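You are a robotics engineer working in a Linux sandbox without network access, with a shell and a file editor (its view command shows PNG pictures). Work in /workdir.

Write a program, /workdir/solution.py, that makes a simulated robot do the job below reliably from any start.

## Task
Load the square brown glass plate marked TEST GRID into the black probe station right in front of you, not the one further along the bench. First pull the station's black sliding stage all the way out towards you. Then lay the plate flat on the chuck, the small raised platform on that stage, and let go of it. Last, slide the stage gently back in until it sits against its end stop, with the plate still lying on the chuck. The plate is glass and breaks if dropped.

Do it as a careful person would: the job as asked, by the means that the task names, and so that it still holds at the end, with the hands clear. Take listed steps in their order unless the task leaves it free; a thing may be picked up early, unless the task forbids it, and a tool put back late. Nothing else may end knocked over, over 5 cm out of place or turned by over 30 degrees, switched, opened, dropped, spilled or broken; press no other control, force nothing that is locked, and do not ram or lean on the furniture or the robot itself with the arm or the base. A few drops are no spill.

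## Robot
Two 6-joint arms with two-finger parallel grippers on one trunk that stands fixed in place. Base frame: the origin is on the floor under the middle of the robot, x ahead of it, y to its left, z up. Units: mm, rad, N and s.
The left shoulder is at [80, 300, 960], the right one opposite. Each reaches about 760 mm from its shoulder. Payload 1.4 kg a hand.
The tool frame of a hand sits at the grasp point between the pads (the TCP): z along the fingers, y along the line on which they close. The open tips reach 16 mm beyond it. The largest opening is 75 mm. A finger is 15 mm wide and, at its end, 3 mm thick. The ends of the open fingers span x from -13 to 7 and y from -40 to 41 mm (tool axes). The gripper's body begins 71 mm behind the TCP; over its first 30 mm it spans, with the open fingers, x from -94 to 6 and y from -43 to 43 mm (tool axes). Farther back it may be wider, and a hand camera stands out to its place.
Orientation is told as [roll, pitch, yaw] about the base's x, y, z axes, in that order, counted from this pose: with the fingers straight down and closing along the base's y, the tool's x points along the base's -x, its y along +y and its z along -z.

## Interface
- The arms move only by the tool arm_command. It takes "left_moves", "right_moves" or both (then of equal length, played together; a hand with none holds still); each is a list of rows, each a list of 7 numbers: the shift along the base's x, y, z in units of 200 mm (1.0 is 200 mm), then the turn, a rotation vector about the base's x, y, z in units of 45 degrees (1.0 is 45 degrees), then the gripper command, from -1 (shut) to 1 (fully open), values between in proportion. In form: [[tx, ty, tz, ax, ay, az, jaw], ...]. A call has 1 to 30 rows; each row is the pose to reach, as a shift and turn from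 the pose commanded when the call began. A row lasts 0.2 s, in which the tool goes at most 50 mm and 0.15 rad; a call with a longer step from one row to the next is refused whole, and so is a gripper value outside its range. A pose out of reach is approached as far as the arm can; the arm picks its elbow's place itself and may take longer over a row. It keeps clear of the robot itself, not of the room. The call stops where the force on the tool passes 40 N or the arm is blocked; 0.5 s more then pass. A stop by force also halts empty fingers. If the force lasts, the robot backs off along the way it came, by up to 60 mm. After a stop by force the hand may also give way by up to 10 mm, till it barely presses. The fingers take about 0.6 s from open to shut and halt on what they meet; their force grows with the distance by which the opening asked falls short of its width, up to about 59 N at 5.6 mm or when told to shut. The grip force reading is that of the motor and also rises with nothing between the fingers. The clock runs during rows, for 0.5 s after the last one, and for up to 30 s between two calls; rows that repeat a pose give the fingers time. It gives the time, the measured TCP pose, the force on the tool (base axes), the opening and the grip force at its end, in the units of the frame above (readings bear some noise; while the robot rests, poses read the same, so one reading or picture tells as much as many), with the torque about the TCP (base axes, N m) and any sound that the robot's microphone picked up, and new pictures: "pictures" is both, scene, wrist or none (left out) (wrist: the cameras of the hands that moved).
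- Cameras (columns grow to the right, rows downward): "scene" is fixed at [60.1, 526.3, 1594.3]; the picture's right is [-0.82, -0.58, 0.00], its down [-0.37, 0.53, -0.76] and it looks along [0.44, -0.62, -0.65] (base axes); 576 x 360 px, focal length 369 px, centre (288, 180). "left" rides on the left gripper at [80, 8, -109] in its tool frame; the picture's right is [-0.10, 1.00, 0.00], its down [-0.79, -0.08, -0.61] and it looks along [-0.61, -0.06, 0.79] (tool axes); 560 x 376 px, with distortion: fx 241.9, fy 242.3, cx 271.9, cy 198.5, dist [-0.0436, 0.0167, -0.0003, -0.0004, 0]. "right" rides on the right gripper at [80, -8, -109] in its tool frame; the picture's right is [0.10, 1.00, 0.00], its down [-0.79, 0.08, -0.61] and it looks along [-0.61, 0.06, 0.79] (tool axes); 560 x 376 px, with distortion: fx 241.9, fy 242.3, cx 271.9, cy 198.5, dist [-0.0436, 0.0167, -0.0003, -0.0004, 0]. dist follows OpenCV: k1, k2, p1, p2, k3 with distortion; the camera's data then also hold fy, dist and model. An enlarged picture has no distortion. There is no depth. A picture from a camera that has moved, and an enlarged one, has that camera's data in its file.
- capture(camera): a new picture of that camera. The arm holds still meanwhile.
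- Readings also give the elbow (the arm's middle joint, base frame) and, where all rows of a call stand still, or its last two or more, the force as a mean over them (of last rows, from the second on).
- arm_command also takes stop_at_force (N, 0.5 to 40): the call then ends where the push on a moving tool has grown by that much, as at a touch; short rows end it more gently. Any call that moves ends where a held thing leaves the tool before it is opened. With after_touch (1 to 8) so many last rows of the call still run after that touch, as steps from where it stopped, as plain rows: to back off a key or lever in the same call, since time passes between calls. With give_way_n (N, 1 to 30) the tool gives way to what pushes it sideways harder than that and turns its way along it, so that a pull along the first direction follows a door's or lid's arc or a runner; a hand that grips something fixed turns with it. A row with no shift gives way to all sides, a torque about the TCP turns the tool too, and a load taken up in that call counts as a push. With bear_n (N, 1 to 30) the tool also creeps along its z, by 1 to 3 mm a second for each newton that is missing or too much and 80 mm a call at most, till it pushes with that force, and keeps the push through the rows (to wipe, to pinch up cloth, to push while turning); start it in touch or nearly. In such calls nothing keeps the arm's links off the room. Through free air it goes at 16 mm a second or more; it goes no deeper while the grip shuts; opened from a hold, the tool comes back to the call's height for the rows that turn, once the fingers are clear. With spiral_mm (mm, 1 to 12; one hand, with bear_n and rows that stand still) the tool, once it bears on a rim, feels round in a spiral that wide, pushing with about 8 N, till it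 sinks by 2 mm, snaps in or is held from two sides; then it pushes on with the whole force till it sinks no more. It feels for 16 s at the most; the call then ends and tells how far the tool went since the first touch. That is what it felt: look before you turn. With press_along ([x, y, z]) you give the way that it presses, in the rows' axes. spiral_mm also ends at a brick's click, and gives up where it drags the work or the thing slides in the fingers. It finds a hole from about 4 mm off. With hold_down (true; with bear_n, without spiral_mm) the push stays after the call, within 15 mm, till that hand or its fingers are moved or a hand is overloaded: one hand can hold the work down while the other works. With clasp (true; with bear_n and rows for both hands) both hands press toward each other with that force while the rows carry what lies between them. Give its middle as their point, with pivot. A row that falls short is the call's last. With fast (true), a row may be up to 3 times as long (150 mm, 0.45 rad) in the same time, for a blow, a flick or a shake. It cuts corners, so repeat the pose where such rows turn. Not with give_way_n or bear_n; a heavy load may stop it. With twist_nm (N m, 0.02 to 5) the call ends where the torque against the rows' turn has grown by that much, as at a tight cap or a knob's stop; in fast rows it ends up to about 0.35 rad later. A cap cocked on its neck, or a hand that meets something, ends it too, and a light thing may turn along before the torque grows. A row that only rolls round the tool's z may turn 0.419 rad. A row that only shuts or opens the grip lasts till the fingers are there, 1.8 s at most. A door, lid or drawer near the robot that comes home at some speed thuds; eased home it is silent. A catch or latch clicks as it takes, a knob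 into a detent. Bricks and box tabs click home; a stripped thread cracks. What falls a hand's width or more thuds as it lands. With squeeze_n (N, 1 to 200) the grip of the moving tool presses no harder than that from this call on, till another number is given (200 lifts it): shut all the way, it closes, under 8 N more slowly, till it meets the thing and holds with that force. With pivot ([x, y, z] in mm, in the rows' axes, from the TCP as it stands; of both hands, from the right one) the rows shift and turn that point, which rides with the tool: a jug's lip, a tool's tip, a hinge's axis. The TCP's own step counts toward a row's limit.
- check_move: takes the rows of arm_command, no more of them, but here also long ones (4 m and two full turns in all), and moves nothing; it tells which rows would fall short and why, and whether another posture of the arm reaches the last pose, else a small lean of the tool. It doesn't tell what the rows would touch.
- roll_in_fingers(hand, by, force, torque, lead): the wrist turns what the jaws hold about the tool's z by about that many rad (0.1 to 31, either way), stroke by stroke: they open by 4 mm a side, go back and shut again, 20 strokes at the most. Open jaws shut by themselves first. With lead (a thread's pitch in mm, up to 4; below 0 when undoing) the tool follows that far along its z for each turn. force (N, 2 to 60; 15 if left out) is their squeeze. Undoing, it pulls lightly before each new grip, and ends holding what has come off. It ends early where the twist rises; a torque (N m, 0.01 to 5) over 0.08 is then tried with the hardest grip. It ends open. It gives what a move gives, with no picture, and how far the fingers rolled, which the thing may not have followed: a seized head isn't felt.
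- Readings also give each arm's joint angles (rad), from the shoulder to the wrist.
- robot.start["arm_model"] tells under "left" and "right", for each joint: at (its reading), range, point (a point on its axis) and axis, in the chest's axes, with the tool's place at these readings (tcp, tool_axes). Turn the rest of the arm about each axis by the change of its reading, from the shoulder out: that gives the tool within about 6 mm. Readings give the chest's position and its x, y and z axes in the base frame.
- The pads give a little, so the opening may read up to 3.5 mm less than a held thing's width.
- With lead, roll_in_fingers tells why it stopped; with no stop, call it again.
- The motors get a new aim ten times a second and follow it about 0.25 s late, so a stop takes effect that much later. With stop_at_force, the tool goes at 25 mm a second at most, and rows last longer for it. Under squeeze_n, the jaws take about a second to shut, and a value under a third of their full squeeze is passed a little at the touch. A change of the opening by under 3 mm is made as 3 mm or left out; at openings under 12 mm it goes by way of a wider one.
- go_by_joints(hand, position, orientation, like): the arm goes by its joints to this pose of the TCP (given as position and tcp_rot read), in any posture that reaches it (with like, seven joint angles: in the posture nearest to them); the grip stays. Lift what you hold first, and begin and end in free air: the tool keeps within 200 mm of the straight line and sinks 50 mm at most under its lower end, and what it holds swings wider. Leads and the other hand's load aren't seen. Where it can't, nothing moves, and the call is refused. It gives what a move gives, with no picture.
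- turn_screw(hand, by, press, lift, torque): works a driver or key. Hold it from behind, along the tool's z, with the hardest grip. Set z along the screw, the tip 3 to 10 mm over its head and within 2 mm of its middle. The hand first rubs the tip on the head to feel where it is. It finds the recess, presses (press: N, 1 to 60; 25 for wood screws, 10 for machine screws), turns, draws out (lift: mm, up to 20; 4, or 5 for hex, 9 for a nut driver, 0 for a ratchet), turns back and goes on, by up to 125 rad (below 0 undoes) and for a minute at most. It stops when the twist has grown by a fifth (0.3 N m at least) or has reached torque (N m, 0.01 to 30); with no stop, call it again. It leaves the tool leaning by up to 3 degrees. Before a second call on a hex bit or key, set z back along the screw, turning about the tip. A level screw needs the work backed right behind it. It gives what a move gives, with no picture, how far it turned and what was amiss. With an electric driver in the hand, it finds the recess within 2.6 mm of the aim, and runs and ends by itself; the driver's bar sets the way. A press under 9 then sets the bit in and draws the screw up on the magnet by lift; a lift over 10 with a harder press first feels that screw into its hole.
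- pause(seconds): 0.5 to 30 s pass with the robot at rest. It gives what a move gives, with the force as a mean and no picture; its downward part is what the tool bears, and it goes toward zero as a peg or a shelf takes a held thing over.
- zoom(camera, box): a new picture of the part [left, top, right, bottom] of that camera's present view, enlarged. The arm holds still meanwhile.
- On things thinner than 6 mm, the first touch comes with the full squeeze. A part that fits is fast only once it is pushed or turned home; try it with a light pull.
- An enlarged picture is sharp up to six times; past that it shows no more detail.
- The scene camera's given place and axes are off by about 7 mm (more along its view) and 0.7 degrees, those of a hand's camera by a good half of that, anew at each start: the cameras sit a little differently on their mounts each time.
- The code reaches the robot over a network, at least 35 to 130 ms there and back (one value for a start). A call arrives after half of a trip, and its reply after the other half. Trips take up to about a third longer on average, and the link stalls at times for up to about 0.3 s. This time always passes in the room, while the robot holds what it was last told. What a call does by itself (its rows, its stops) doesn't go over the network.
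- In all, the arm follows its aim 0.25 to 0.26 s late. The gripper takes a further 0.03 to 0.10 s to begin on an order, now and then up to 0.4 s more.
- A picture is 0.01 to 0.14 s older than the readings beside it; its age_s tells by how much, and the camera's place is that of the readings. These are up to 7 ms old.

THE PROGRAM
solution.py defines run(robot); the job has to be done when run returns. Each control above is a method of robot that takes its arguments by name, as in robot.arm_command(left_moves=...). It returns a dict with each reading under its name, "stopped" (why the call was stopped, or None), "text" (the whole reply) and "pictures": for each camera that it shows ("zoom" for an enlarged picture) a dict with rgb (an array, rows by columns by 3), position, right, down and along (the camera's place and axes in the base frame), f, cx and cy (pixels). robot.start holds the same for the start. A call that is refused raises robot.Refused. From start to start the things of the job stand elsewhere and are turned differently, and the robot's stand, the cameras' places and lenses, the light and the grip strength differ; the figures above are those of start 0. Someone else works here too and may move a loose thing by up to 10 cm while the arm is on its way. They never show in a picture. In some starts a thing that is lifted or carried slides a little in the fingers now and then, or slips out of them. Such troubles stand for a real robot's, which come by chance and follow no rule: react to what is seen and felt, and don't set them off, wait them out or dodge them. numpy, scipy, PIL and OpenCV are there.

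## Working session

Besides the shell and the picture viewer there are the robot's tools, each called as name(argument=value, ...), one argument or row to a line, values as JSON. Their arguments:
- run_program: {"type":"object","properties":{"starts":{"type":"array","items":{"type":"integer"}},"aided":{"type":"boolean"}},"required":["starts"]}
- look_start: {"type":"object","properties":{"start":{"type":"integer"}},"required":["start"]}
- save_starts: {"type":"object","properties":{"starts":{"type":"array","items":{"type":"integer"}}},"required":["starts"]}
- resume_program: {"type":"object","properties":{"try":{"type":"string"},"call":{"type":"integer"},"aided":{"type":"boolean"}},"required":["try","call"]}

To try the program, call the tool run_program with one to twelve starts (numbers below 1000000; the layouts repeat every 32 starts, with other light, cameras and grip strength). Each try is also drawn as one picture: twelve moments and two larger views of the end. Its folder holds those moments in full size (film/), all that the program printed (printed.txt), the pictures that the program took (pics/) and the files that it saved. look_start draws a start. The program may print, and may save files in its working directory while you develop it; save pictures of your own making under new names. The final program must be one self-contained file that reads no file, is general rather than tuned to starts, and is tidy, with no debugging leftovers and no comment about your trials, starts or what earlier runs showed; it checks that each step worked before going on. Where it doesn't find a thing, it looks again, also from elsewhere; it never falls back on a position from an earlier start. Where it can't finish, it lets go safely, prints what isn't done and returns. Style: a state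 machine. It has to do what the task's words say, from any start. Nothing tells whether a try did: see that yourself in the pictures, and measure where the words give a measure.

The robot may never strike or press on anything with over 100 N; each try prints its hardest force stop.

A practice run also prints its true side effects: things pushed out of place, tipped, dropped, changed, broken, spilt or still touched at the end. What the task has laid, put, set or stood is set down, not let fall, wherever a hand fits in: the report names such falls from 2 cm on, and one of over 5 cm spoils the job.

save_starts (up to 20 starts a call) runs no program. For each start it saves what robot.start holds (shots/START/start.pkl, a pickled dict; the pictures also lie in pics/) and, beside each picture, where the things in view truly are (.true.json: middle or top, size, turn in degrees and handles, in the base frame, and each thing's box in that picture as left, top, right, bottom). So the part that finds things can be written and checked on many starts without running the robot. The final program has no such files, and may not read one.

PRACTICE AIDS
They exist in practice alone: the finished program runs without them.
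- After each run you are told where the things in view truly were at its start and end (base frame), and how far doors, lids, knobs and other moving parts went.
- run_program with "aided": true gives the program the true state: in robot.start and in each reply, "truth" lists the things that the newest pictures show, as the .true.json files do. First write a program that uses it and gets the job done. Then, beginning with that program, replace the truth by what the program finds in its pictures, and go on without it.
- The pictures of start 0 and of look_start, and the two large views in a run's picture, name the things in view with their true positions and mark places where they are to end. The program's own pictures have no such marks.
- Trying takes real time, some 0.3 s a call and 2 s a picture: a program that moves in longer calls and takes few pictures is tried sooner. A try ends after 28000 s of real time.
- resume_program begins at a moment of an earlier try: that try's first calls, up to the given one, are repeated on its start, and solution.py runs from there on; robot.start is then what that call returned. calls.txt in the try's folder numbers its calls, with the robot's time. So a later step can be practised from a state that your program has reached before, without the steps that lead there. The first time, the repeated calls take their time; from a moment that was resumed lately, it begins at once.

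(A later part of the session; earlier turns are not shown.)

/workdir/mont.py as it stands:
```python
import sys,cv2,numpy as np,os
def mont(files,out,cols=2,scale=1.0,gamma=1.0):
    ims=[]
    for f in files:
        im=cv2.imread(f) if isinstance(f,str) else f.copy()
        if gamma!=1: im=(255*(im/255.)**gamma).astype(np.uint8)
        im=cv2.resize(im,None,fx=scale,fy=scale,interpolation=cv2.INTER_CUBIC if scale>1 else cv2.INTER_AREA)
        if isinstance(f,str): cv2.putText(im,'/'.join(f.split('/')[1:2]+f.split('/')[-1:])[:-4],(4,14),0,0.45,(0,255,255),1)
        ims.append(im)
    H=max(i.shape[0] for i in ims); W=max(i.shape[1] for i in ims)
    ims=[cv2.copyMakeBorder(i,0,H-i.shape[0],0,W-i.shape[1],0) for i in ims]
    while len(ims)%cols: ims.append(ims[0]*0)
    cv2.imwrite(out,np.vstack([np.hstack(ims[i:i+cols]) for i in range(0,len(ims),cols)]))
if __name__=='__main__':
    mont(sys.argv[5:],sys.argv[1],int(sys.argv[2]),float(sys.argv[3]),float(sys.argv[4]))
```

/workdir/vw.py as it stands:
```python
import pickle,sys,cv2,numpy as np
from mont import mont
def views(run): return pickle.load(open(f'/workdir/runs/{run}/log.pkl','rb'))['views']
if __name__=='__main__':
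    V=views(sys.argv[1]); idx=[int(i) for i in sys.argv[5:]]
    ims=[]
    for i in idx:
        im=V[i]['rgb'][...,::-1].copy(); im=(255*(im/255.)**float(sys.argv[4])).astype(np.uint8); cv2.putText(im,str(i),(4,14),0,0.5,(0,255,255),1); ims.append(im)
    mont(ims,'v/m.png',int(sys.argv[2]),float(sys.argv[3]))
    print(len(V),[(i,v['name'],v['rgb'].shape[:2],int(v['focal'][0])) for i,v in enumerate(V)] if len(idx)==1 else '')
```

```bash
cd /workdir; grep TEST runs/012_start3/notes.txt; grep -v '^    \. ' runs/012_start22/notes.txt | tail -8; grep -m12 -A12 'cal' runs/012_start3/notes.txt | tail -22 | cut -c1-150; python3 - <<'EOF'
from vw import *
import glob
print(sorted(glob.glob('runs/012_start22/pics/*.png'))[-3:])
mont([sorted(glob.glob('runs/012_start22/pics/*.png'))[-1],sorted(glob.glob('runs/012_start3/pics/*.png'))[-1]],'v/m.png',2)
EOF
```

```text
TEST 17 50 72 52 | [  2.  -43.2] [  1.5 -42.8] 0.4 | [-15.6  -4.3] [-14.9  -4.5] -0.7 | [-2.6 38.7] [-1.7 38.4] -0.3 | [20.9  5.9] [20.   6.6] 1.9
TEST 17 15 72 52 | [ -1.1 -44.1] [  1.1 -37.1] -1.5 | [-15.   -2.9] [-11.4  -2.3] -0.4 | [-2.4 38.7] [ 0.5 37.4] 1.4 | [19.3  6.4] [17.4  5.4] -1.7
TEST 30 50 72 52 | [ -0.8 -33.8] [ -6.9 -23.2] 9.6 | [-14.5  -7.5] [-14.9  -7. ] 1.5 | [-3.3 32.3] [-1.8 32.2] 0.4 | [18.2  5.5] [18.1  5.5] 0.5
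TEST 10 30 72 52 | [  0.5 -41. ] [ -0.5 -30.6] 1.5 | [-18.1  -5.5] [-13.8  -1.3] -1.7 | [-1.6 40.7] [-0.5 40.2] 0.3 | [20.7  3.4] [16.   1.4] -1.6
TEST 17 50 0 52 | [  0.9 -35.4] [  0.9 -33. ] -0.5 | [-18.9  -7.9] [-16.   -6.1] 0.7 | [-2.  36.2] [-1.2 35.8] 0.3 | [19.1  3. ] [18.   2.5] 0.2
  plate right v14 None [497.5  -2.5 902. ]
  plate right v15 [ 586.8 -281.   888.1] yaw -73.0 tilt [5.  5.8] 
  cal 11 [0, 0]
  plate scene v16 [ 580.1 -270.4  897.7] yaw -77.9 tilt [-0.3 -0.2] 
  cal 17 [0, 0, 0]
== done calibrate_right
  plate right v17 [ 597.4 -268.9  904.4] yaw -77.1 tilt [ 0.2 -0. ] 
  plate right v18 None [ 597.4 -268.9  904.4]
    . r 7 t16 [ 398.6 -201.4 1039.1] lag [1.3 1.3 0.8] [-0.6 -0.3  0.1] F [-4.5 -6.2 -3.2] gap 75.0 0.0 
  plate right v5 [ 548.5 -356.9  902.3] yaw -75.8 tilt [0.1 0.2] 
  cal 11 [0, 0, 0, 0, 0]
    . r 10 t19 [ 328.7 -518.3 1078.9] lag [ 1.3 -1.8  1.1] [0.3 0.2 0.5] F [-1.5  4.  -4.1] gap 75.0 0.1 
  plate scene v6 None [ 548.  -355.6  904.1]
  capture scene v7
  plate scene v8 None [637.5 -72.5 902. ]
  plate scene v9 None [ 747.5 -415.   902. ]
  plate scene v10 None [400.  -92.5 902. ]
== done calibrate_right
    . r 7 t22 [ 398.8 -301.  1088. ] lag [1.2 1.1 2. ] [0.  0.  0.1] F [-0.1 -0.1  0.6] gap 75.0 0.0 
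  plate right v11 [ 548.3 -355.2  903.5] yaw -75.9 tilt [0. 0.] 
    . r 6 t24 [ 544.2 -352.7  950.9] lag [ 4.7 -2.5 -0.4] [ 0.2 -0.3  0.5] F [-7.6  0.8 -2.3] gap 72.0 0.1 
    . r 1 t25 [ 552.1 -356.2  943.6] lag [ 1.5 -1.5 -3.7] [0.4 0.2 0.2] F [-0.5  0.9  1.7] gap 72.0 0.1 
    . r 1 t25 [ 551.4 -355.9  940.6] lag [-1.  -0.8 -4. ] [ 0.4  0.6 -0. ] F [1.5 0.6 2.8] gap 72.0 0.1 
    . r 1 t26 [ 549.2 -355.4  939.2] lag [-1.2 -0.5 -2.6] [ 0.3  0.4 -0.1] F [-0.4 -0.1 -0.3] gap 72.0 0.1 
    . r 6 t28 [ 555.8 -355.1  920.3] lag [ -6.7  -0.1 -17.1] [ 0.   2.4 -0. ] F [0.9 1.  4.2] gap 72.0 0.0 
  plate right v12 [ 582.  -299.9  904.9] yaw -75.5 tilt [-0.1  0.1] 
    . r 5 t30 [ 557.5 -398.5  919.7] lag [ -8.3  -6.7 -16.7] [-0.7  3.4 -0.6] F [-6.2  2.6  1.1] gap 72.1 0.5 
  plate right v13 [ 583.6 -342.6  904.7] yaw -75.2 tilt [-0.1  0.3] 
    . r 3 t31 [ 541.6 -402.7  919.9] lag [-17.4  -2.6 -17. ] [-0.3  4.4 -0.2] F [ 6.4 -1.2  3.4] gap 72.0 0.1 
  plate right v14 [ 568.7 -347.1  904.9] yaw -75.9 tilt [-0.1  0.3] 
['runs/012_start22/pics/028_zoom.png', 'runs/012_start22/pics/031_zoom.png', 'runs/012_start22/pics/036_zoom.png']
```

View /workdir/v/m.png

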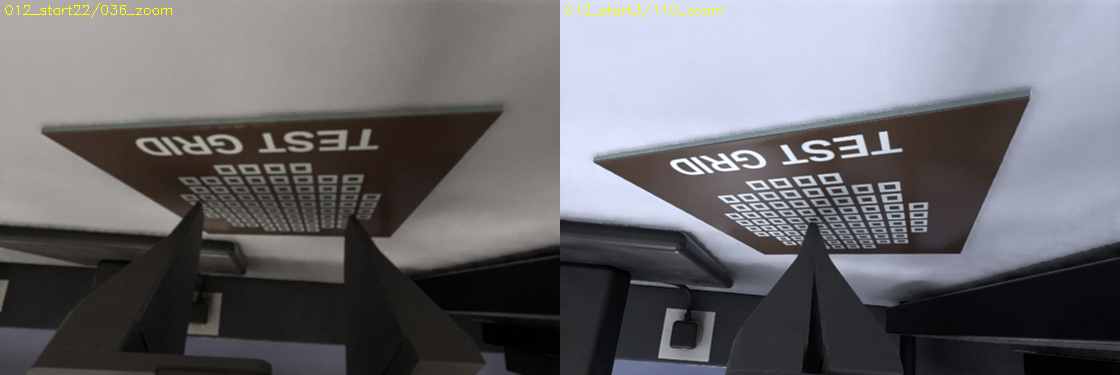

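```bash
cd /workdir; ls; cat mk.sh; wc -l src/*.py; cat src/a_geom.py
```

```text
D.pkl
aik.py
dbg.py
e1.py
e2.py
e3.py
e4.py
e5.py
kin.py
lib0.py
mk.sh
mont.py
off.py
pics
rect.py
runs
shots
solution.py
src
start0
t1.py
t10.py
t11.py
t12.py
t13.py
t14.py
t15.py
t2.py
t3.py
t4.py
t5.py
t6.py
t7.py
t7b.py
t8.py
t9.py
tab.py
v
vis.py
vw.py
#!/bin/sh
cd /workdir; if [ "$1" = final ]; then cat src/[abcd]_*.py > solution.py; else cat src/[abcd]_*.py dbg.py > solution.py; fi; python3 -c "import solution"
  179 src/a_geom.py
  263 src/b_vision.py
  265 src/c_robot.py
  326 src/d_job.py
 1033 total
"""Load the TEST GRID plate into the probe station.

The grid printed on the plate serves as a target that shows how far each arm's
readings are off. With that known, the left hand pulls the stage out, the right
hand slides a corner of the plate over the bench's edge, and the left hand takes
the plate by that corner, lays it on the chuck and eases the stage home.

Units are mm, rad and N, except where degrees are named.
"""
from collections import Counter
from itertools import product

import cv2
import numpy as np
from scipy.optimize import least_squares, minimize
from scipy.spatial import cKDTree
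from scipy.spatial.transform import Rotation
from scipy.special import erf

UP = np.array([0.0, 0.0, 1.0])

# The plate. Its frame lies in the middle of the top face, the text towards -y.
PLATE_SIDE = 127.0
PLATE_THICK = 2.0
PLATE_REACH = PLATE_SIDE / np.sqrt(2)
GRID_PITCH = 9.2
GRID_SHIFT = np.array([0.0, 3.5])
GRID_CELLS = {(i, j) for i in range(10) for j in range(10) if np.hypot(i - 4.5, j - 4.5) < 5}

# The station. Its frame lies in the middle of the chuck's top with the stage
# home, x pointing into the station.
CHUCK_RADIUS = 52.0
CHUCK_RINGS = (12.5, 27.0, 41.5)
CHUCK_HEIGHT = 205.0
STAGE_TRAVEL = 190.0
HANDLE = np.array([-99.0, 12.0, -103.0])
STATION_BASE = ([-190, -185, -210], [250, 185, -155])
STATION_PARTS = (STATION_BASE,
                 ([-190, -155, -160], [250, 150, -95]),     # switch boxes
                 ([-226, -137, -145], [-190, 137, -110]),   # switch levers
                 ([-195, -190, -95], [250, 190, 100]))      # posts, platen and lift lever

# The robot.
FULL_OPENING = 75.0
TIP_LENGTH = 16.0
FINGERTIP = np.array([7.0, 0.0, TIP_LENGTH])
ROW_TIME = 0.2
ROW_UNITS = np.array([200.0] * 3 + [np.pi / 4] * 3)
SIGHTING_NOISE = np.array([0.7] * 3 + [0.002] * 3)

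# Where to search: middle and half widths.
BENCH_AREA = (np.array([600.0, -280.0, 902.0]), (190, 290))
STATION_AREA = (np.array([785.0, 40.0]), (150, 200))

# Viewpoints in front of the bench: the TCP's place, the hand's roll in degrees,
# and how far above the thing to aim.
RIGHT_ON_BENCH = (([400, -300, 1090], 0, 0), ([400, -330, 1070], 70, 0), ([400, -400, 1040], 20, 0),
                  ([370, -280, 1010], -20, 0), ([400, -200, 1040], -70, 0))
LEFT_ON_BENCH = (([380, -30, 1080], -45, 0), ([370, -60, 1070], 10, 0), ([400, -40, 1040], 80, 0),
                 ([330, -130, 1020], 90, 0))
RIGHT_ON_GRIP = (([410, -450, 1060], -30, 30), ([440, -480, 1100], -80, 60), ([380, -430, 1030], 20, 0))
LEFT_ON_CHUCK = (([430, 30, 1270], 90, 160), ([410, -40, 1200], 90, 60), ([410, 100, 1240], 90, 100))
RIGHT_ON_CHUCK = (([430, -100, 1320], -90, 160), ([400, -160, 1290], -90, 130), ([420, -110, 1320], 20, 200))

# How the plate is offered at the bench's edge and taken.
OFFER_DEPTH = 32.0
OFFER_SPAN = (-250.0, -215.0)
OFFER_HEADING = np.radians(-18)
GRIP_DEPTH = 29.0
PRESS_DEPTH = 17.0
PRESS_OPENING = 72.0
SLIDE_PER_TURN = 220.0
TURN_LEEWAY = np.radians(7)


class Trouble(Exception):
    """A step did not work."""


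# ---------------------------------------------------------------- geometry

def pose(position, axes=np.eye(3)):
    T = np.eye(4)
    T[:3, :3], T[:3, 3] = axes, position
    return T


def carry(T, points):
    return np.asarray(points, float) @ T[:3, :3].T + T[:3, 3]


def relative(T, points):
    return carry(np.linalg.inv(T), points)


def turn(vector):
    return cv2.Rodrigues(np.asarray(vector, float))[0]


def level_pose(position, yaw):
    return pose(position, turn(UP * yaw))


def levelled(T):
    return level_pose(T[:3, 3], yaw_of(T[:3, 0]))


def yaw_of(vector):
    return np.arctan2(vector[1], vector[0])


def tilt_of(T):
    return np.arccos(min(T[2, 2], 1.0))


def heading(yaw):
    return np.array([np.cos(yaw), np.sin(yaw), 0.0])


def flat(xy):
    return np.concatenate([xy, np.zeros_like(xy[..., :1])], -1)


def circle(middle, radius):
    return middle + [radius * heading(k * np.pi / 4) for k in range(8)]


def wrap(angle, period=2 * np.pi):
    return (angle + period / 2) % period - period / 2


def shifted(T, by):
    return pose(T[:3, 3] + by, T[:3, :3])


def backed(T, by):
    """A tool pose drawn back along its fingers."""
    return shifted(T, -by * T[:3, 2])


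def difference(A, B):
    """Shift and turn, in the base's axes, that lead from pose B to pose A."""
    return np.r_[A[:3, 3] - B[:3, 3], Rotation.from_matrix(A[:3, :3] @ B[:3, :3].T).as_rotvec()]


def stepped(T, step):
    return pose(T[:3, 3] + step[:3], turn(step[3:]) @ T[:3, :3])


def hand_axes(yaw, dip, roll):
    """Tool axes from degrees: the fingers' heading, their dip below level, and a
    roll that is 0 with the camera underneath and 90 with the camera on the left."""
    lean = Rotation.from_euler('ZYX', [yaw, dip, roll], degrees=True).as_matrix()
    return lean @ np.array([[0.0, 0, 1], [0, 1, 0], [-1, 0, 0]])


def hand_outline(opening):
    """Points along the edges of the fingers and the gripper's body, in the tool's frame."""
    points = []
    for side, (tip_x, root_x) in product((-1, 1), ((7, 6), (-13, -80))):
        root = [root_x, side * (opening / 2 + 25), -60]
        points += [np.linspace([tip_x, side * (opening / 2 + 3), TIP_LENGTH], root, 8),
                   np.linspace([root_x, side * 45, -71], [root_x * 1.2, side * 45, -101], 3)]
    return np.vstack(points)


def clearance(points, boxes):
    return min(np.linalg.norm(np.clip(points, low, high) - points, axis=1).min() for low, high in boxes)


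def plate_corners(plate):
    return carry(plate, [PLATE_REACH * heading(np.pi / 4 + k * np.pi / 2) for k in range(4)])


def diagonal_near(plate, yaw):
    """The heading of the plate's diagonal that lies nearest to this one."""
    return yaw + wrap(yaw_of(plate[:3, 0]) + np.pi / 4 - yaw, np.pi / 2)
```

```bash
cd /workdir; cat src/b_vision.py
```

```text
# ------------------------------------------------------------------ vision

class View:
    """A picture, with the pose that the robot gave for it and the corrected one."""

    def __init__(self, picture, source):
        self.source = source
        self.joints = source.joints()
        u, _, vt = np.linalg.svd(np.array([picture[k] for k in ('right', 'down', 'along')], float).T)
        self.given = pose(picture['position'], u @ vt)
        self.rgb = np.asarray(picture['rgb'])
        self.gray = self.rgb.astype(np.float32).mean(2)
        self.focal = np.array([picture['f'], picture.get('fy', picture['f'])])
        self.centre = np.array([picture['cx'], picture['cy']]) - 0.5
        self.radial = np.array(picture['dist'][:2]) if 'dist' in picture else np.zeros(2)

    @property
    def pose(self):
        return self.source.camera_pose(self, self.source.errors)

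    def stretch(self, x):
        r2 = np.minimum((x * x).sum(-1, keepdims=True), 4)
        return 1 + self.radial[0] * r2 + self.radial[1] * r2 * r2

    def pixels(self, in_camera):
        x = in_camera[..., :2] / np.maximum(in_camera[..., 2:], 1e-3)
        return x * self.stretch(x) * self.focal + self.centre

    def slopes(self, pixels):
        bent = x = (pixels - self.centre) / self.focal
        for _ in range(8):
            x = bent / self.stretch(x)
        return x

    def project(self, points):
        return self.pixels(relative(self.pose, points))

    def read(self, pixels, image=None):
        """Brightness at a 2-D array of pixels; not a number outside the picture."""
        u = np.clip(pixels, -9, 9999).astype(np.float32)
        return cv2.remap(self.gray if image is None else image, u[..., 0], u[..., 1],
                         cv2.INTER_LINEAR, borderValue=np.nan)

    def sample(self, points, blur=0.0):
        image = cv2.GaussianBlur(self.gray, (0, 0), blur) if blur else None
        return self.read(self.project(points), image)


def level_grid(centre, half, step):
    x, y = np.meshgrid(*(centre[k] + np.arange(-half[k], half[k], step) for k in (0, 1)))
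    return np.dstack([x, y, np.full_like(x, centre[2])])


def best_peaks(score, apart, count):
    score, found = score.copy(), []
    for _ in range(count):
        row, col = np.unravel_index(np.argmax(score), score.shape)
        found.append((row, col, score[row, col]))
        score[max(row - apart, 0):row + apart + 1, max(col - apart, 0):col + apart + 1] = -np.inf
    return found


def plate_candidates(view, centre, half):
    """Places on the bench that look like a dark square with a lighter disc in it."""
    step = 2.5
    grid = level_grid(centre, np.add(half, 100), step)
    top = view.sample(grid, blur=0.8)
    top = np.where(np.isfinite(top), top, np.nanmedian(top) if np.isfinite(top).any() else 0)
    x, y = np.meshgrid(*[np.arange(-36, 37) * step] * 2)
    score = -1.0
    for angle in np.radians(np.arange(0, 90, 15)):
        a, b = x * np.cos(angle) + y * np.sin(angle), y * np.cos(angle) - x * np.sin(angle)
        model = np.where(np.maximum(abs(a), abs(b)) < PLATE_SIDE / 2, 0.2, 1.0)
        model[np.hypot(x, y) < 5 * GRID_PITCH] = 0.55
        match = cv2.matchTemplate(top.astype(np.float32), model.astype(np.float32), cv2.TM_CCOEFF_NORMED)
        score = np.maximum(score, match)
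    return [grid[row + 36, col + 36] for row, col, value in best_peaks(score, 24, 3) if value > 0.25]


def cell_holes(top, step):
    """Dark spots with a bright ring round them, in a view from above."""
    known = np.isfinite(top)
    image = cv2.GaussianBlur(np.where(known, top, 0).astype(np.float32), (0, 0), 0.45 / step)
    ring = np.inf
    for angle in np.arange(20) * np.pi / 10:
        move = np.c_[np.eye(2), heading(angle)[:2] * 2.8 / step]
        ring = np.minimum(ring, cv2.warpAffine(image, move, image.shape[::-1]))
    score = (ring - image) / (ring + 15) * known
    near = cv2.getStructuringElement(cv2.MORPH_ELLIPSE, (int(12.5 / step) | 1,) * 2)
    peak = (score == cv2.dilate(score, near)) & (score > 0.06)
    return np.argwhere(peak)[np.argsort(-score[peak])[:400], ::-1].astype(float)


def grow_lattice(points, tree, seed, pitch):
    """The points that form a square lattice with the seed: {(i, j): index}."""
    distance, index = tree.query(points[seed], 5)
    arms = points[index[1:]] - points[seed]
    area = arms[0, 0] * arms[:, 1] - arms[0, 1] * arms[:, 0]
    found = {}
    if not 0.6 * pitch < distance[1] < 1.4 * pitch or area.max() < 0.5 * pitch ** 2:
        return found
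    warp = np.vstack([np.c_[arms[0], arms[np.argmax(area / distance[1:] ** 2)], points[seed]], UP])
    for reach in (1, 2, 3, 5, 7, 9):
        cells = np.mgrid[-reach:reach + 1, -reach:reach + 1].reshape(2, -1).T.astype(float)
        miss, index = tree.query(cv2.perspectiveTransform(cells[None], warp)[0])
        cells, index = cells[miss < 0.2 * pitch], index[miss < 0.2 * pitch]
        if len(cells) < 6:
            break
        found = dict(zip(map(tuple, cells.astype(int)), index))
        if reach < 3:
            warp[:2] = np.linalg.lstsq(np.c_[cells, np.ones(len(cells))], points[index], rcond=None)[0].T
        else:
            warp = cv2.findHomography(cells, points[index])[0]
            if warp is None:
                break
    return found


def find_grid(points, pitch):
    """Pairs the points with cells of the printed grid: (places on the grid, indices) or None."""
    if len(points) < 30:
        return None
    tree = cKDTree(points)
    crowded = np.argsort([-len(n) for n in tree.query_ball_point(points, 2.6 * pitch)])
    lattice = max((grow_lattice(points, tree, seed, pitch) for seed in crowded[:40:3]), key=len)
    votes = sorted((sum((i - a, j - b) in GRID_CELLS for i, j in lattice), a, b)
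                   for a in range(-9, 1) for b in range(-9, 1))
    count, a, b = votes[-1]
    if count < 30 or count - votes[-2][0] < 2:
        return None
    inside = [(i, j) for i, j in lattice if (i - a, j - b) in GRID_CELLS]
    return (np.array(inside) - [a + 4.5, b + 4.5]) * GRID_PITCH, [lattice[cell] for cell in inside]


def sharpen_cells(view, grid_pose, cells):
    """Pixels of the cells' middles, and how well each one looks like a cell."""
    patch = np.mgrid[-4.5:4.6:0.5, -4.5:4.6:0.5].reshape(2, -1).T

    def square(shift, half):
        return np.prod(erf(patch - shift + half) - erf(patch - shift - half), axis=1) / 4

    def cell(shift):
        return square(shift, 3.5) - square(shift, 1.6)

    basis = np.column_stack([cell(0)] + [(cell(d) - cell(-d)) / 0.1 for d in 0.05 * np.eye(2)]
                            + [np.ones(len(patch))])
    for _ in range(3):
        seen = np.nan_to_num(view.read(view.pixels(carry(grid_pose, flat(cells[:, None] + patch)))))
        parts = seen @ np.linalg.pinv(basis).T
        cells = cells + np.clip(parts[:, 1:3] / np.maximum(parts[:, :1], 3), -1, 1)
    likeness = parts[:, 0] * basis[:, 0].std() / np.maximum(seen.std(1), 1e-3)
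    return view.pixels(carry(grid_pose, flat(cells))), likeness


def fit_grid_pose(view, cells, pixels, start):
    def misfit(step):
        return (view.pixels(carry(stepped(start, step), flat(cells))) - pixels).ravel()

    fit = least_squares(misfit, np.zeros(6), loss='soft_l1', f_scale=0.3, x_scale=[1] * 3 + [0.01] * 3)
    return stepped(start, fit.x), np.median(abs(fit.fun))


def plate_in_camera(view, near):
    """Pose of the plate in the camera's frame, from its grid and its text, or None."""
    step = 0.4
    grid = level_grid(near, (130, 130), step)
    holes = cell_holes(view.sample(grid), step)
    match = find_grid(holes, GRID_PITCH / step)
    if match is None:
        return None
    cols, rows = holes[match[1]].astype(int).T
    pixels = view.project(grid[rows, cols])
    _, spin, shift = cv2.solvePnP(flat(match[0]), view.slopes(pixels), np.eye(3), None,
                                  flags=cv2.SOLVEPNP_IPPE)
    if not np.isfinite([spin, shift]).all():
        return None
    found, _ = fit_grid_pose(view, match[0], pixels, pose(shift.ravel(), turn(spin)))
    cells = (np.array(sorted(GRID_CELLS)) - 4.5) * GRID_PITCH
    for _ in range(2):
        pixels, likeness = sharpen_cells(view, found, cells)
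        good = likeness > 0.7
        if good.sum() < 35:
            return None
        found, misfit = fit_grid_pose(view, cells[good], pixels[good], found)
    if misfit > 0.4:
        return None
    strip = flat(np.dstack(np.meshgrid(np.arange(-36, 36, 0.7), np.arange(-62, -54, 1.0))))
    sides = [found @ level_pose([0, 0, 0], k * np.pi / 2) for k in range(4)]
    texts = [view.read(view.pixels(carry(side, strip))) for side in sides]
    busy = [np.nan_to_num(abs(text - cv2.blur(text, (9, 1)))).mean() for text in texts]
    if max(busy) < 2 * np.median(busy):
        return None
    return sides[int(np.argmax(busy))] @ pose(-flat(GRID_SHIFT))


def chuck_candidates(view, centre, half):
    """Places at the chuck's height that look like a light disc of its size."""
    step = 2.5
    grid = level_grid(centre, np.add(half, 70), step)
    top = np.log(np.nan_to_num(view.sample(grid, blur=0.6), nan=30) + 20)
    model = np.hypot(*np.mgrid[-26:27, -26:27]) * step < CHUCK_RADIUS
    score = cv2.matchTemplate(top.astype(np.float32), model.astype(np.float32), cv2.TM_CCOEFF_NORMED)
    return [grid[row + 26, col + 26] for row, col, value in best_peaks(score, 16, 3) if value > 0.3]


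def chuck_marks(yaw):
    """Points on the rings and on the cross that are cut into the chuck."""
    rings = [r * heading(a) for r in CHUCK_RINGS for a in np.arange(0, 2 * np.pi, 1 / r)]
    cross = [r * heading(yaw + k * np.pi / 2) for k in range(4) for r in np.arange(1, CHUCK_RINGS[-1])]
    return np.array(rings + cross)


def chuck_pose(view, near):
    """Pose of the chuck from its rings and cross, or None."""
    eye, to_camera = view.pose[:3, 3], np.linalg.inv(view.pose)
    scale = view.focal[0] / np.linalg.norm(near - eye)
    smooth = cv2.GaussianBlur(view.gray, (0, 0), 0.7)
    ground = cv2.medianBlur(smooth.round().astype(np.uint8), int(1.5 * scale + 3) | 1)
    lines = np.minimum(abs(smooth - ground) / (ground + np.float32(30)), 0.08)
    radius = np.hypot(*np.mgrid[-64:65, -64:65]) * 0.75
    model = sum(np.exp(-0.5 * (radius - r) ** 2) for r in CHUCK_RINGS).astype(np.float32)
    found = []
    for farther in np.arange(0.88, 1.13, 0.02):
        grid = level_grid(eye + (near - eye) * farther, (85, 85), 0.75)
        top = np.nan_to_num(view.read(view.project(grid), lines))
        (row, col, value), = best_peaks(cv2.matchTemplate(top, model, cv2.TM_CCOEFF), 1, 1)
        found.append((value, grid[row + 64, col + 64]))
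    middle = max(found, key=lambda item: item[0])[1]
    lines = cv2.GaussianBlur(lines, (0, 0), 0.8)

    def strength(points):
        return np.nan_to_num(view.read(view.pixels(carry(to_camera, points))[None], lines))[0]

    yaw = max(np.radians(np.arange(-40, 41, 2)), key=lambda a: strength(middle + chuck_marks(a)).sum())
    marks, across = chuck_marks(0.0), heading(yaw_of(middle - eye) + np.pi / 2)

    def placed(p):
        position = middle + flat(p[:2]) + (middle - eye) * p[2] / 50
        return pose(position, turn(across * p[4] / 150) @ turn(UP * (yaw + p[3] / 30)))

    simplex = np.vstack([np.zeros(5), 0.7 * np.eye(5)])
    fit = minimize(lambda p: -strength(carry(placed(p), marks)).mean(), simplex[0], method='Nelder-Mead',
                   options=dict(initial_simplex=simplex, xatol=0.01, fatol=1e-6))
    chuck = placed(fit.x)
    plain = np.median(strength(carry(chuck, 1.16 * marks @ turn(UP * 0.5))))
    shown = np.mean(strength(carry(chuck, marks)) > 1.6 * plain + 0.003)
    return levelled(chuck) if shown > 0.55 and tilt_of(chuck) < 0.03 else None


def bench_edge(view, beyond):
    """A frame on the bench's edge in front of a point on its top, x pointing onto the bench; or None."""
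    depths = np.arange(-330.0, -10)
    found = []
    for yaw in np.radians(np.arange(-24, 24.1, 0.5)):
        grid = carry(level_pose(beyond, yaw), flat(np.dstack(np.meshgrid(depths, np.arange(-150.0, 151, 6)))))
        top = np.log(view.sample(grid) + 20)
        score = np.nan_to_num(top[:, 4:] - top[:, :-4]).clip(-0.5, 0.5).mean(0)
        peak = np.flatnonzero(score >= 0.97 * score.max())
        found.append((score.max(), yaw, np.median(depths[2:-2][peak])))
    score, yaw, depth = max(found)
    return level_pose(beyond + depth * heading(yaw), yaw) if score > 0.12 else None
```

```bash
cd /workdir; cat src/c_robot.py
```

```text
# --------------------------------------------------------- cameras and arms

class Camera:
    """A camera whose given pose is off by errors that Calibration works out."""

    def __init__(self, robot, name, spread):
        self.robot, self.name = robot, name
        self.spread = np.array(spread, float)
        self.errors = np.zeros(len(spread))
        self.lens = robot.start['pictures'][name]

    def joints(self):
        return None

    def camera_pose(self, view, errors):
        return view.given @ pose(errors[:3], turn(errors[3:6]))

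    def current(self):
        """The camera as it stands, for aiming; it takes no new picture."""
        return View(self.lens, self)

    def capture(self):
        return View(self.robot.capture(camera=self.name)['pictures'][self.name], self)

    def zoom(self, points, margin):
        """An enlarged picture of these points, or None where they are out of view."""
        view = self.current()
        pixels = view.project(points)
        depth = np.linalg.norm(np.mean(points, axis=0) - view.pose[:3, 3])
        pad = margin * view.focal[0] / depth
        size = view.gray.shape[::-1]
        low, high = np.clip(pixels.min(0) - pad, 0, size), np.clip(pixels.max(0) + pad, 0, size)
        if (high - low).min() < 12:
            return None
        box = [int(v) for v in np.r_[low, high]]
        return View(self.robot.zoom(camera=self.name, box=box)['pictures']['zoom'], self)


class Arm(Camera):
    """An arm and the camera on it. Poses passed in and out are true ones: the
    offsets of the joints' readings (errors[6:]) are allowed for in here."""

    def __init__(self, robot, name, readings):
        super().__init__(robot, name, [4.0] * 3 + [0.006] * 3 + [0.012] * 3 + [0.03, 0.04, 0.07])
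        self.readings = readings
        model = robot.start['arm_model'][name]
        chest = pose(robot.start['chest position'], np.array(robot.start['chest axes']).T)
        self.real = [k for k, axis in enumerate(model['axis']) if any(axis)]
        self.zero = np.array(model['at'])[self.real]
        self.limits = np.array(model['range'])[self.real]
        self.pivots = carry(chest, model['point'])[self.real]
        axes = np.array(model['axis'])[self.real] @ chest[:3, :3].T
        self.axes = axes / np.linalg.norm(axes, axis=1, keepdims=True)
        tool_axes = Rotation.from_matrix(np.array(model['tool_axes']).T).as_matrix()
        self.tool = chest @ pose(model['tcp'], tool_axes)
        self.aim = self.read_pose()
        self.mount = np.linalg.inv(self.aim) @ View(self.lens, self).given
        self.opening = FULL_OPENING

    def reading(self, what):
        return np.array(self.readings[self.name + '_' + what])

    def joints(self):
        return self.reading('joint angles')[self.real]

    def read_pose(self):
        lean = Rotation.from_euler('xyz', self.reading('tcp_rot')).as_matrix()
        return pose(self.reading('position'), lean @ np.diag([-1.0, 1, -1]))

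    def chain(self, joints):
        """The tool's pose at these joint angles, and the joints' pivots and axes."""
        T, pivots, axes = np.eye(4), [], []
        for pivot, axis, angle in zip(self.pivots, self.axes, joints - self.zero):
            pivots.append(carry(T, pivot))
            axes.append(T[:3, :3] @ axis)
            R = turn(axis * angle)
            T = T @ pose(pivot - R @ pivot, R)
        return T @ self.tool, np.array(pivots), np.array(axes)

    def correction(self, joints, errors):
        return self.chain(joints + errors[6:])[0] @ np.linalg.inv(self.chain(joints)[0])

    def camera_pose(self, view, errors):
        return self.correction(view.joints, errors) @ super().camera_pose(view, errors)

    def current(self):
        view = super().current()
        view.given = self.read_pose() @ self.mount
        return view

    @property
    def pose(self):
        return self.correction(self.joints(), self.errors) @ self.read_pose()

    def solve(self, target, joints):
        """True joint angles for the target, sought from the given ones, or None."""
        for _ in range(40):
            T, pivots, axes = self.chain(joints)
            miss = difference(target, T) * [1, 1, 1, 200, 200, 200]
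            if np.linalg.norm(miss) < 0.02:
                return joints
            J = np.vstack([np.cross(axes, T[:3, 3] - pivots).T, 200 * axes.T])
            step = np.linalg.solve(J.T @ J + 4 * np.eye(6), J.T @ miss)
            joints = joints + step / max(1, abs(step).max() / 0.3)
            joints = np.clip(joints, *(self.limits + self.errors[6:, None]).T)
        return None

    def room(self, joints):
        """How far the nearest joint is from its end."""
        if joints is None:
            return -1.0
        read = joints - self.errors[6:]
        return min((read - self.limits[:, 0]).min(), (self.limits[:, 1] - read).min())

    def room_at(self, target):
        return self.room(self.solve(target, self.zero))

    def reaches(self, *targets):
        return all(self.room_at(target) > 0.05 for target in targets)

    def aimed_joints(self):
        joints = self.solve(self.aim, self.joints())
        return (self.joints() if joints is None else joints) + self.errors[6:]

    def plan(self, targets, speed=180.0, spin=0.55):
        """Aims, one a row, along straight lines through the targets; None if out of reach."""
        joints = self.aimed_joints()
        here, aims = self.chain(joints)[0], []
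        for target in targets:
            way = difference(target, here)
            seconds = max(np.linalg.norm(way[:3]) / speed, np.linalg.norm(way[3:]) / spin)
            rows = max(1, int(np.ceil(seconds / ROW_TIME)))
            for row in range(1, rows + 1):
                joints = self.solve(stepped(here, way * row / rows), joints)
                if joints is None:
                    return None
                aims.append(self.chain(joints - self.errors[6:])[0])
            here = target
        return aims

    def play(self, aims):
        """Sends the aims as rows; raises Trouble where the robot stops early."""
        jaw = 2 * self.opening / FULL_OPENING - 1
        for first in range(0, len(aims), 30):
            batch = aims[first:first + 30]
            rows = [[float(v) for v in difference(aim, self.aim) / ROW_UNITS] + [jaw] for aim in batch]
            reply = self.robot.arm_command(**{self.name + '_moves': rows})
            self.readings.update(reply)
            stop = reply['stopped'] or next((key for key in reply if 'out of reach' in key), None)
            self.aim = self.read_pose() if stop else batch[-1]
            if stop:
                raise Trouble('the %s hand was stopped: %s' % (self.name, stop))

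    def move(self, *targets, speed=180.0, spin=0.55):
        aims = self.plan(targets, speed, spin)
        if aims is None:
            raise Trouble('the %s hand cannot reach its next pose' % self.name)
        self.play(aims)

    def follow(self, *targets, speed=60.0, spin=0.4):
        """Like move, but the aim keeps its present lead on the tool, and so its push."""
        lead = difference(self.chain(self.aimed_joints())[0], self.pose)
        self.move(*[stepped(target, lead) for target in targets], speed=speed, spin=spin)

    def nudge(self, shift, speed=60.0):
        self.follow(shifted(self.pose, shift), speed=speed)

    def settle(self, target, within=1.5, lean=0.008):
        """Works against the joints' friction till the tool is at the target."""
        for _ in range(6):
            miss = difference(target, self.pose)
            if np.linalg.norm(miss[:3]) < within and np.linalg.norm(miss[3:]) < lean:
                break
            self.follow(target)

    def creep(self, way, step, free, most):
        """Steps along the way till the tool follows no more; tells how far it went, or None if
        it met nothing. A stall within the first `free` mm is put down to the joints' friction."""
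        start, gone = self.pose[:3, 3], [0.0]
        while gone[-1] < most and len(gone) * step < most + 30:
            self.nudge(way * step, speed=10.0)
            gone.append((self.pose[:3, 3] - start) @ way)
            if len(gone) > 2 and gone[-1] > free and gone[-1] - gone[-3] < 0.5 * step:
                return gone[-1]
        return None

    def relax(self):
        """Aims at the place where the tool is, so that it no longer pushes."""
        self.move(shifted(self.pose, 2 * UP), speed=30.0)

    def grip(self, opening):
        self.opening = opening
        self.play([self.aim] * 3)

    def looking_at(self, point, position, roll):
        """The pose at this position that shows the point clear of the fingers (roll in degrees)."""
        sight = turn([0, -np.radians(14), 0])[:, 2]

        def miss(angles):
            axes = hand_axes(*angles, roll)
            way = point - position - axes @ self.mount[:3, 3]
            return axes @ sight - way / np.linalg.norm(way)

        return pose(position, hand_axes(*least_squares(miss, [0.0, 30.0]).x, roll))

    def go_look(self, point, viewpoint):
        """Moves to the viewpoint, facing the point, unless that is out of reach."""
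        position, roll, above = viewpoint
        target = self.looking_at(point + above * UP, np.array(position, float), roll)
        if self.plan([target]) is None:
            return False
        self.move(target)
        return True


class Calibration:
    """Errors of the arms and cameras, from sightings of the plate lying level on the bench."""

    def __init__(self, cameras):
        self.cameras = cameras
        self.sightings = []
        self.places = []

    def fit(self, places):
        """Least squares, with sighting k showing the plate at its place number places[k]."""
        cuts = np.cumsum([len(camera.errors) for camera in self.cameras])
        spread = np.concatenate([camera.spread for camera in self.cameras])

        def misfit(scaled):
            errors = dict(zip(self.cameras, np.split(scaled * spread, cuts)))
            plates = [view.source.camera_pose(view, errors[view.source]) @ seen for view, seen in self.sightings]
            height = np.mean([plate[2, 3] for plate in plates])
            rows = []
            for place in sorted(set(places)):
                group = [plate for plate, k in zip(plates, places) if k == place]
                middle = np.mean([plate[:3, 3] for plate in group], axis=0)
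                mean = level_pose([*middle[:2], height], yaw_of(sum(plate[:3, 0] for plate in group)))
                rows += [difference(plate, mean) / SIGHTING_NOISE for plate in group]
            return np.r_[np.ravel(rows), scaled]

        start = np.concatenate([camera.errors for camera in self.cameras]) / spread
        fit = least_squares(misfit, start, method='lm', xtol=1e-3, ftol=1e-3)
        return dict(cost=2 * fit.cost, errors=np.split(fit.x * spread, cuts), places=places)

    def add(self, view, in_camera):
        """Takes in a sighting. Where it fits badly, tries whether the plate was moved
        between two sightings or whether one of them is an odd one out."""
        self.sightings.append((view, in_camera))
        places = self.places + (self.places[-1:] or [0])
        best, count, new = self.fit(places), len(places), max(places) + 1
        if best['cost'] > 15 * count:
            moved = [places[:k] + [p + new for p in places[k:]] for k in range(1, count)]
            odd = [places[:k] + [new] + places[k + 1:] for k in range(1, count - 1)]
            other = min(map(self.fit, moved + odd), key=lambda fit: fit['cost'], default=best)
            best = other if other['cost'] < best['cost'] - 60 else best
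        for camera, errors in zip(self.cameras, best['errors']):
            camera.errors = errors
        self.places, self.cost = best['places'], best['cost']

    def count(self, camera):
        """The most sightings that this camera has of the plate in one place."""
        mine = Counter(place for (view, _), place in zip(self.sightings, self.places) if view.source is camera)
        return max(mine.values(), default=0)
```

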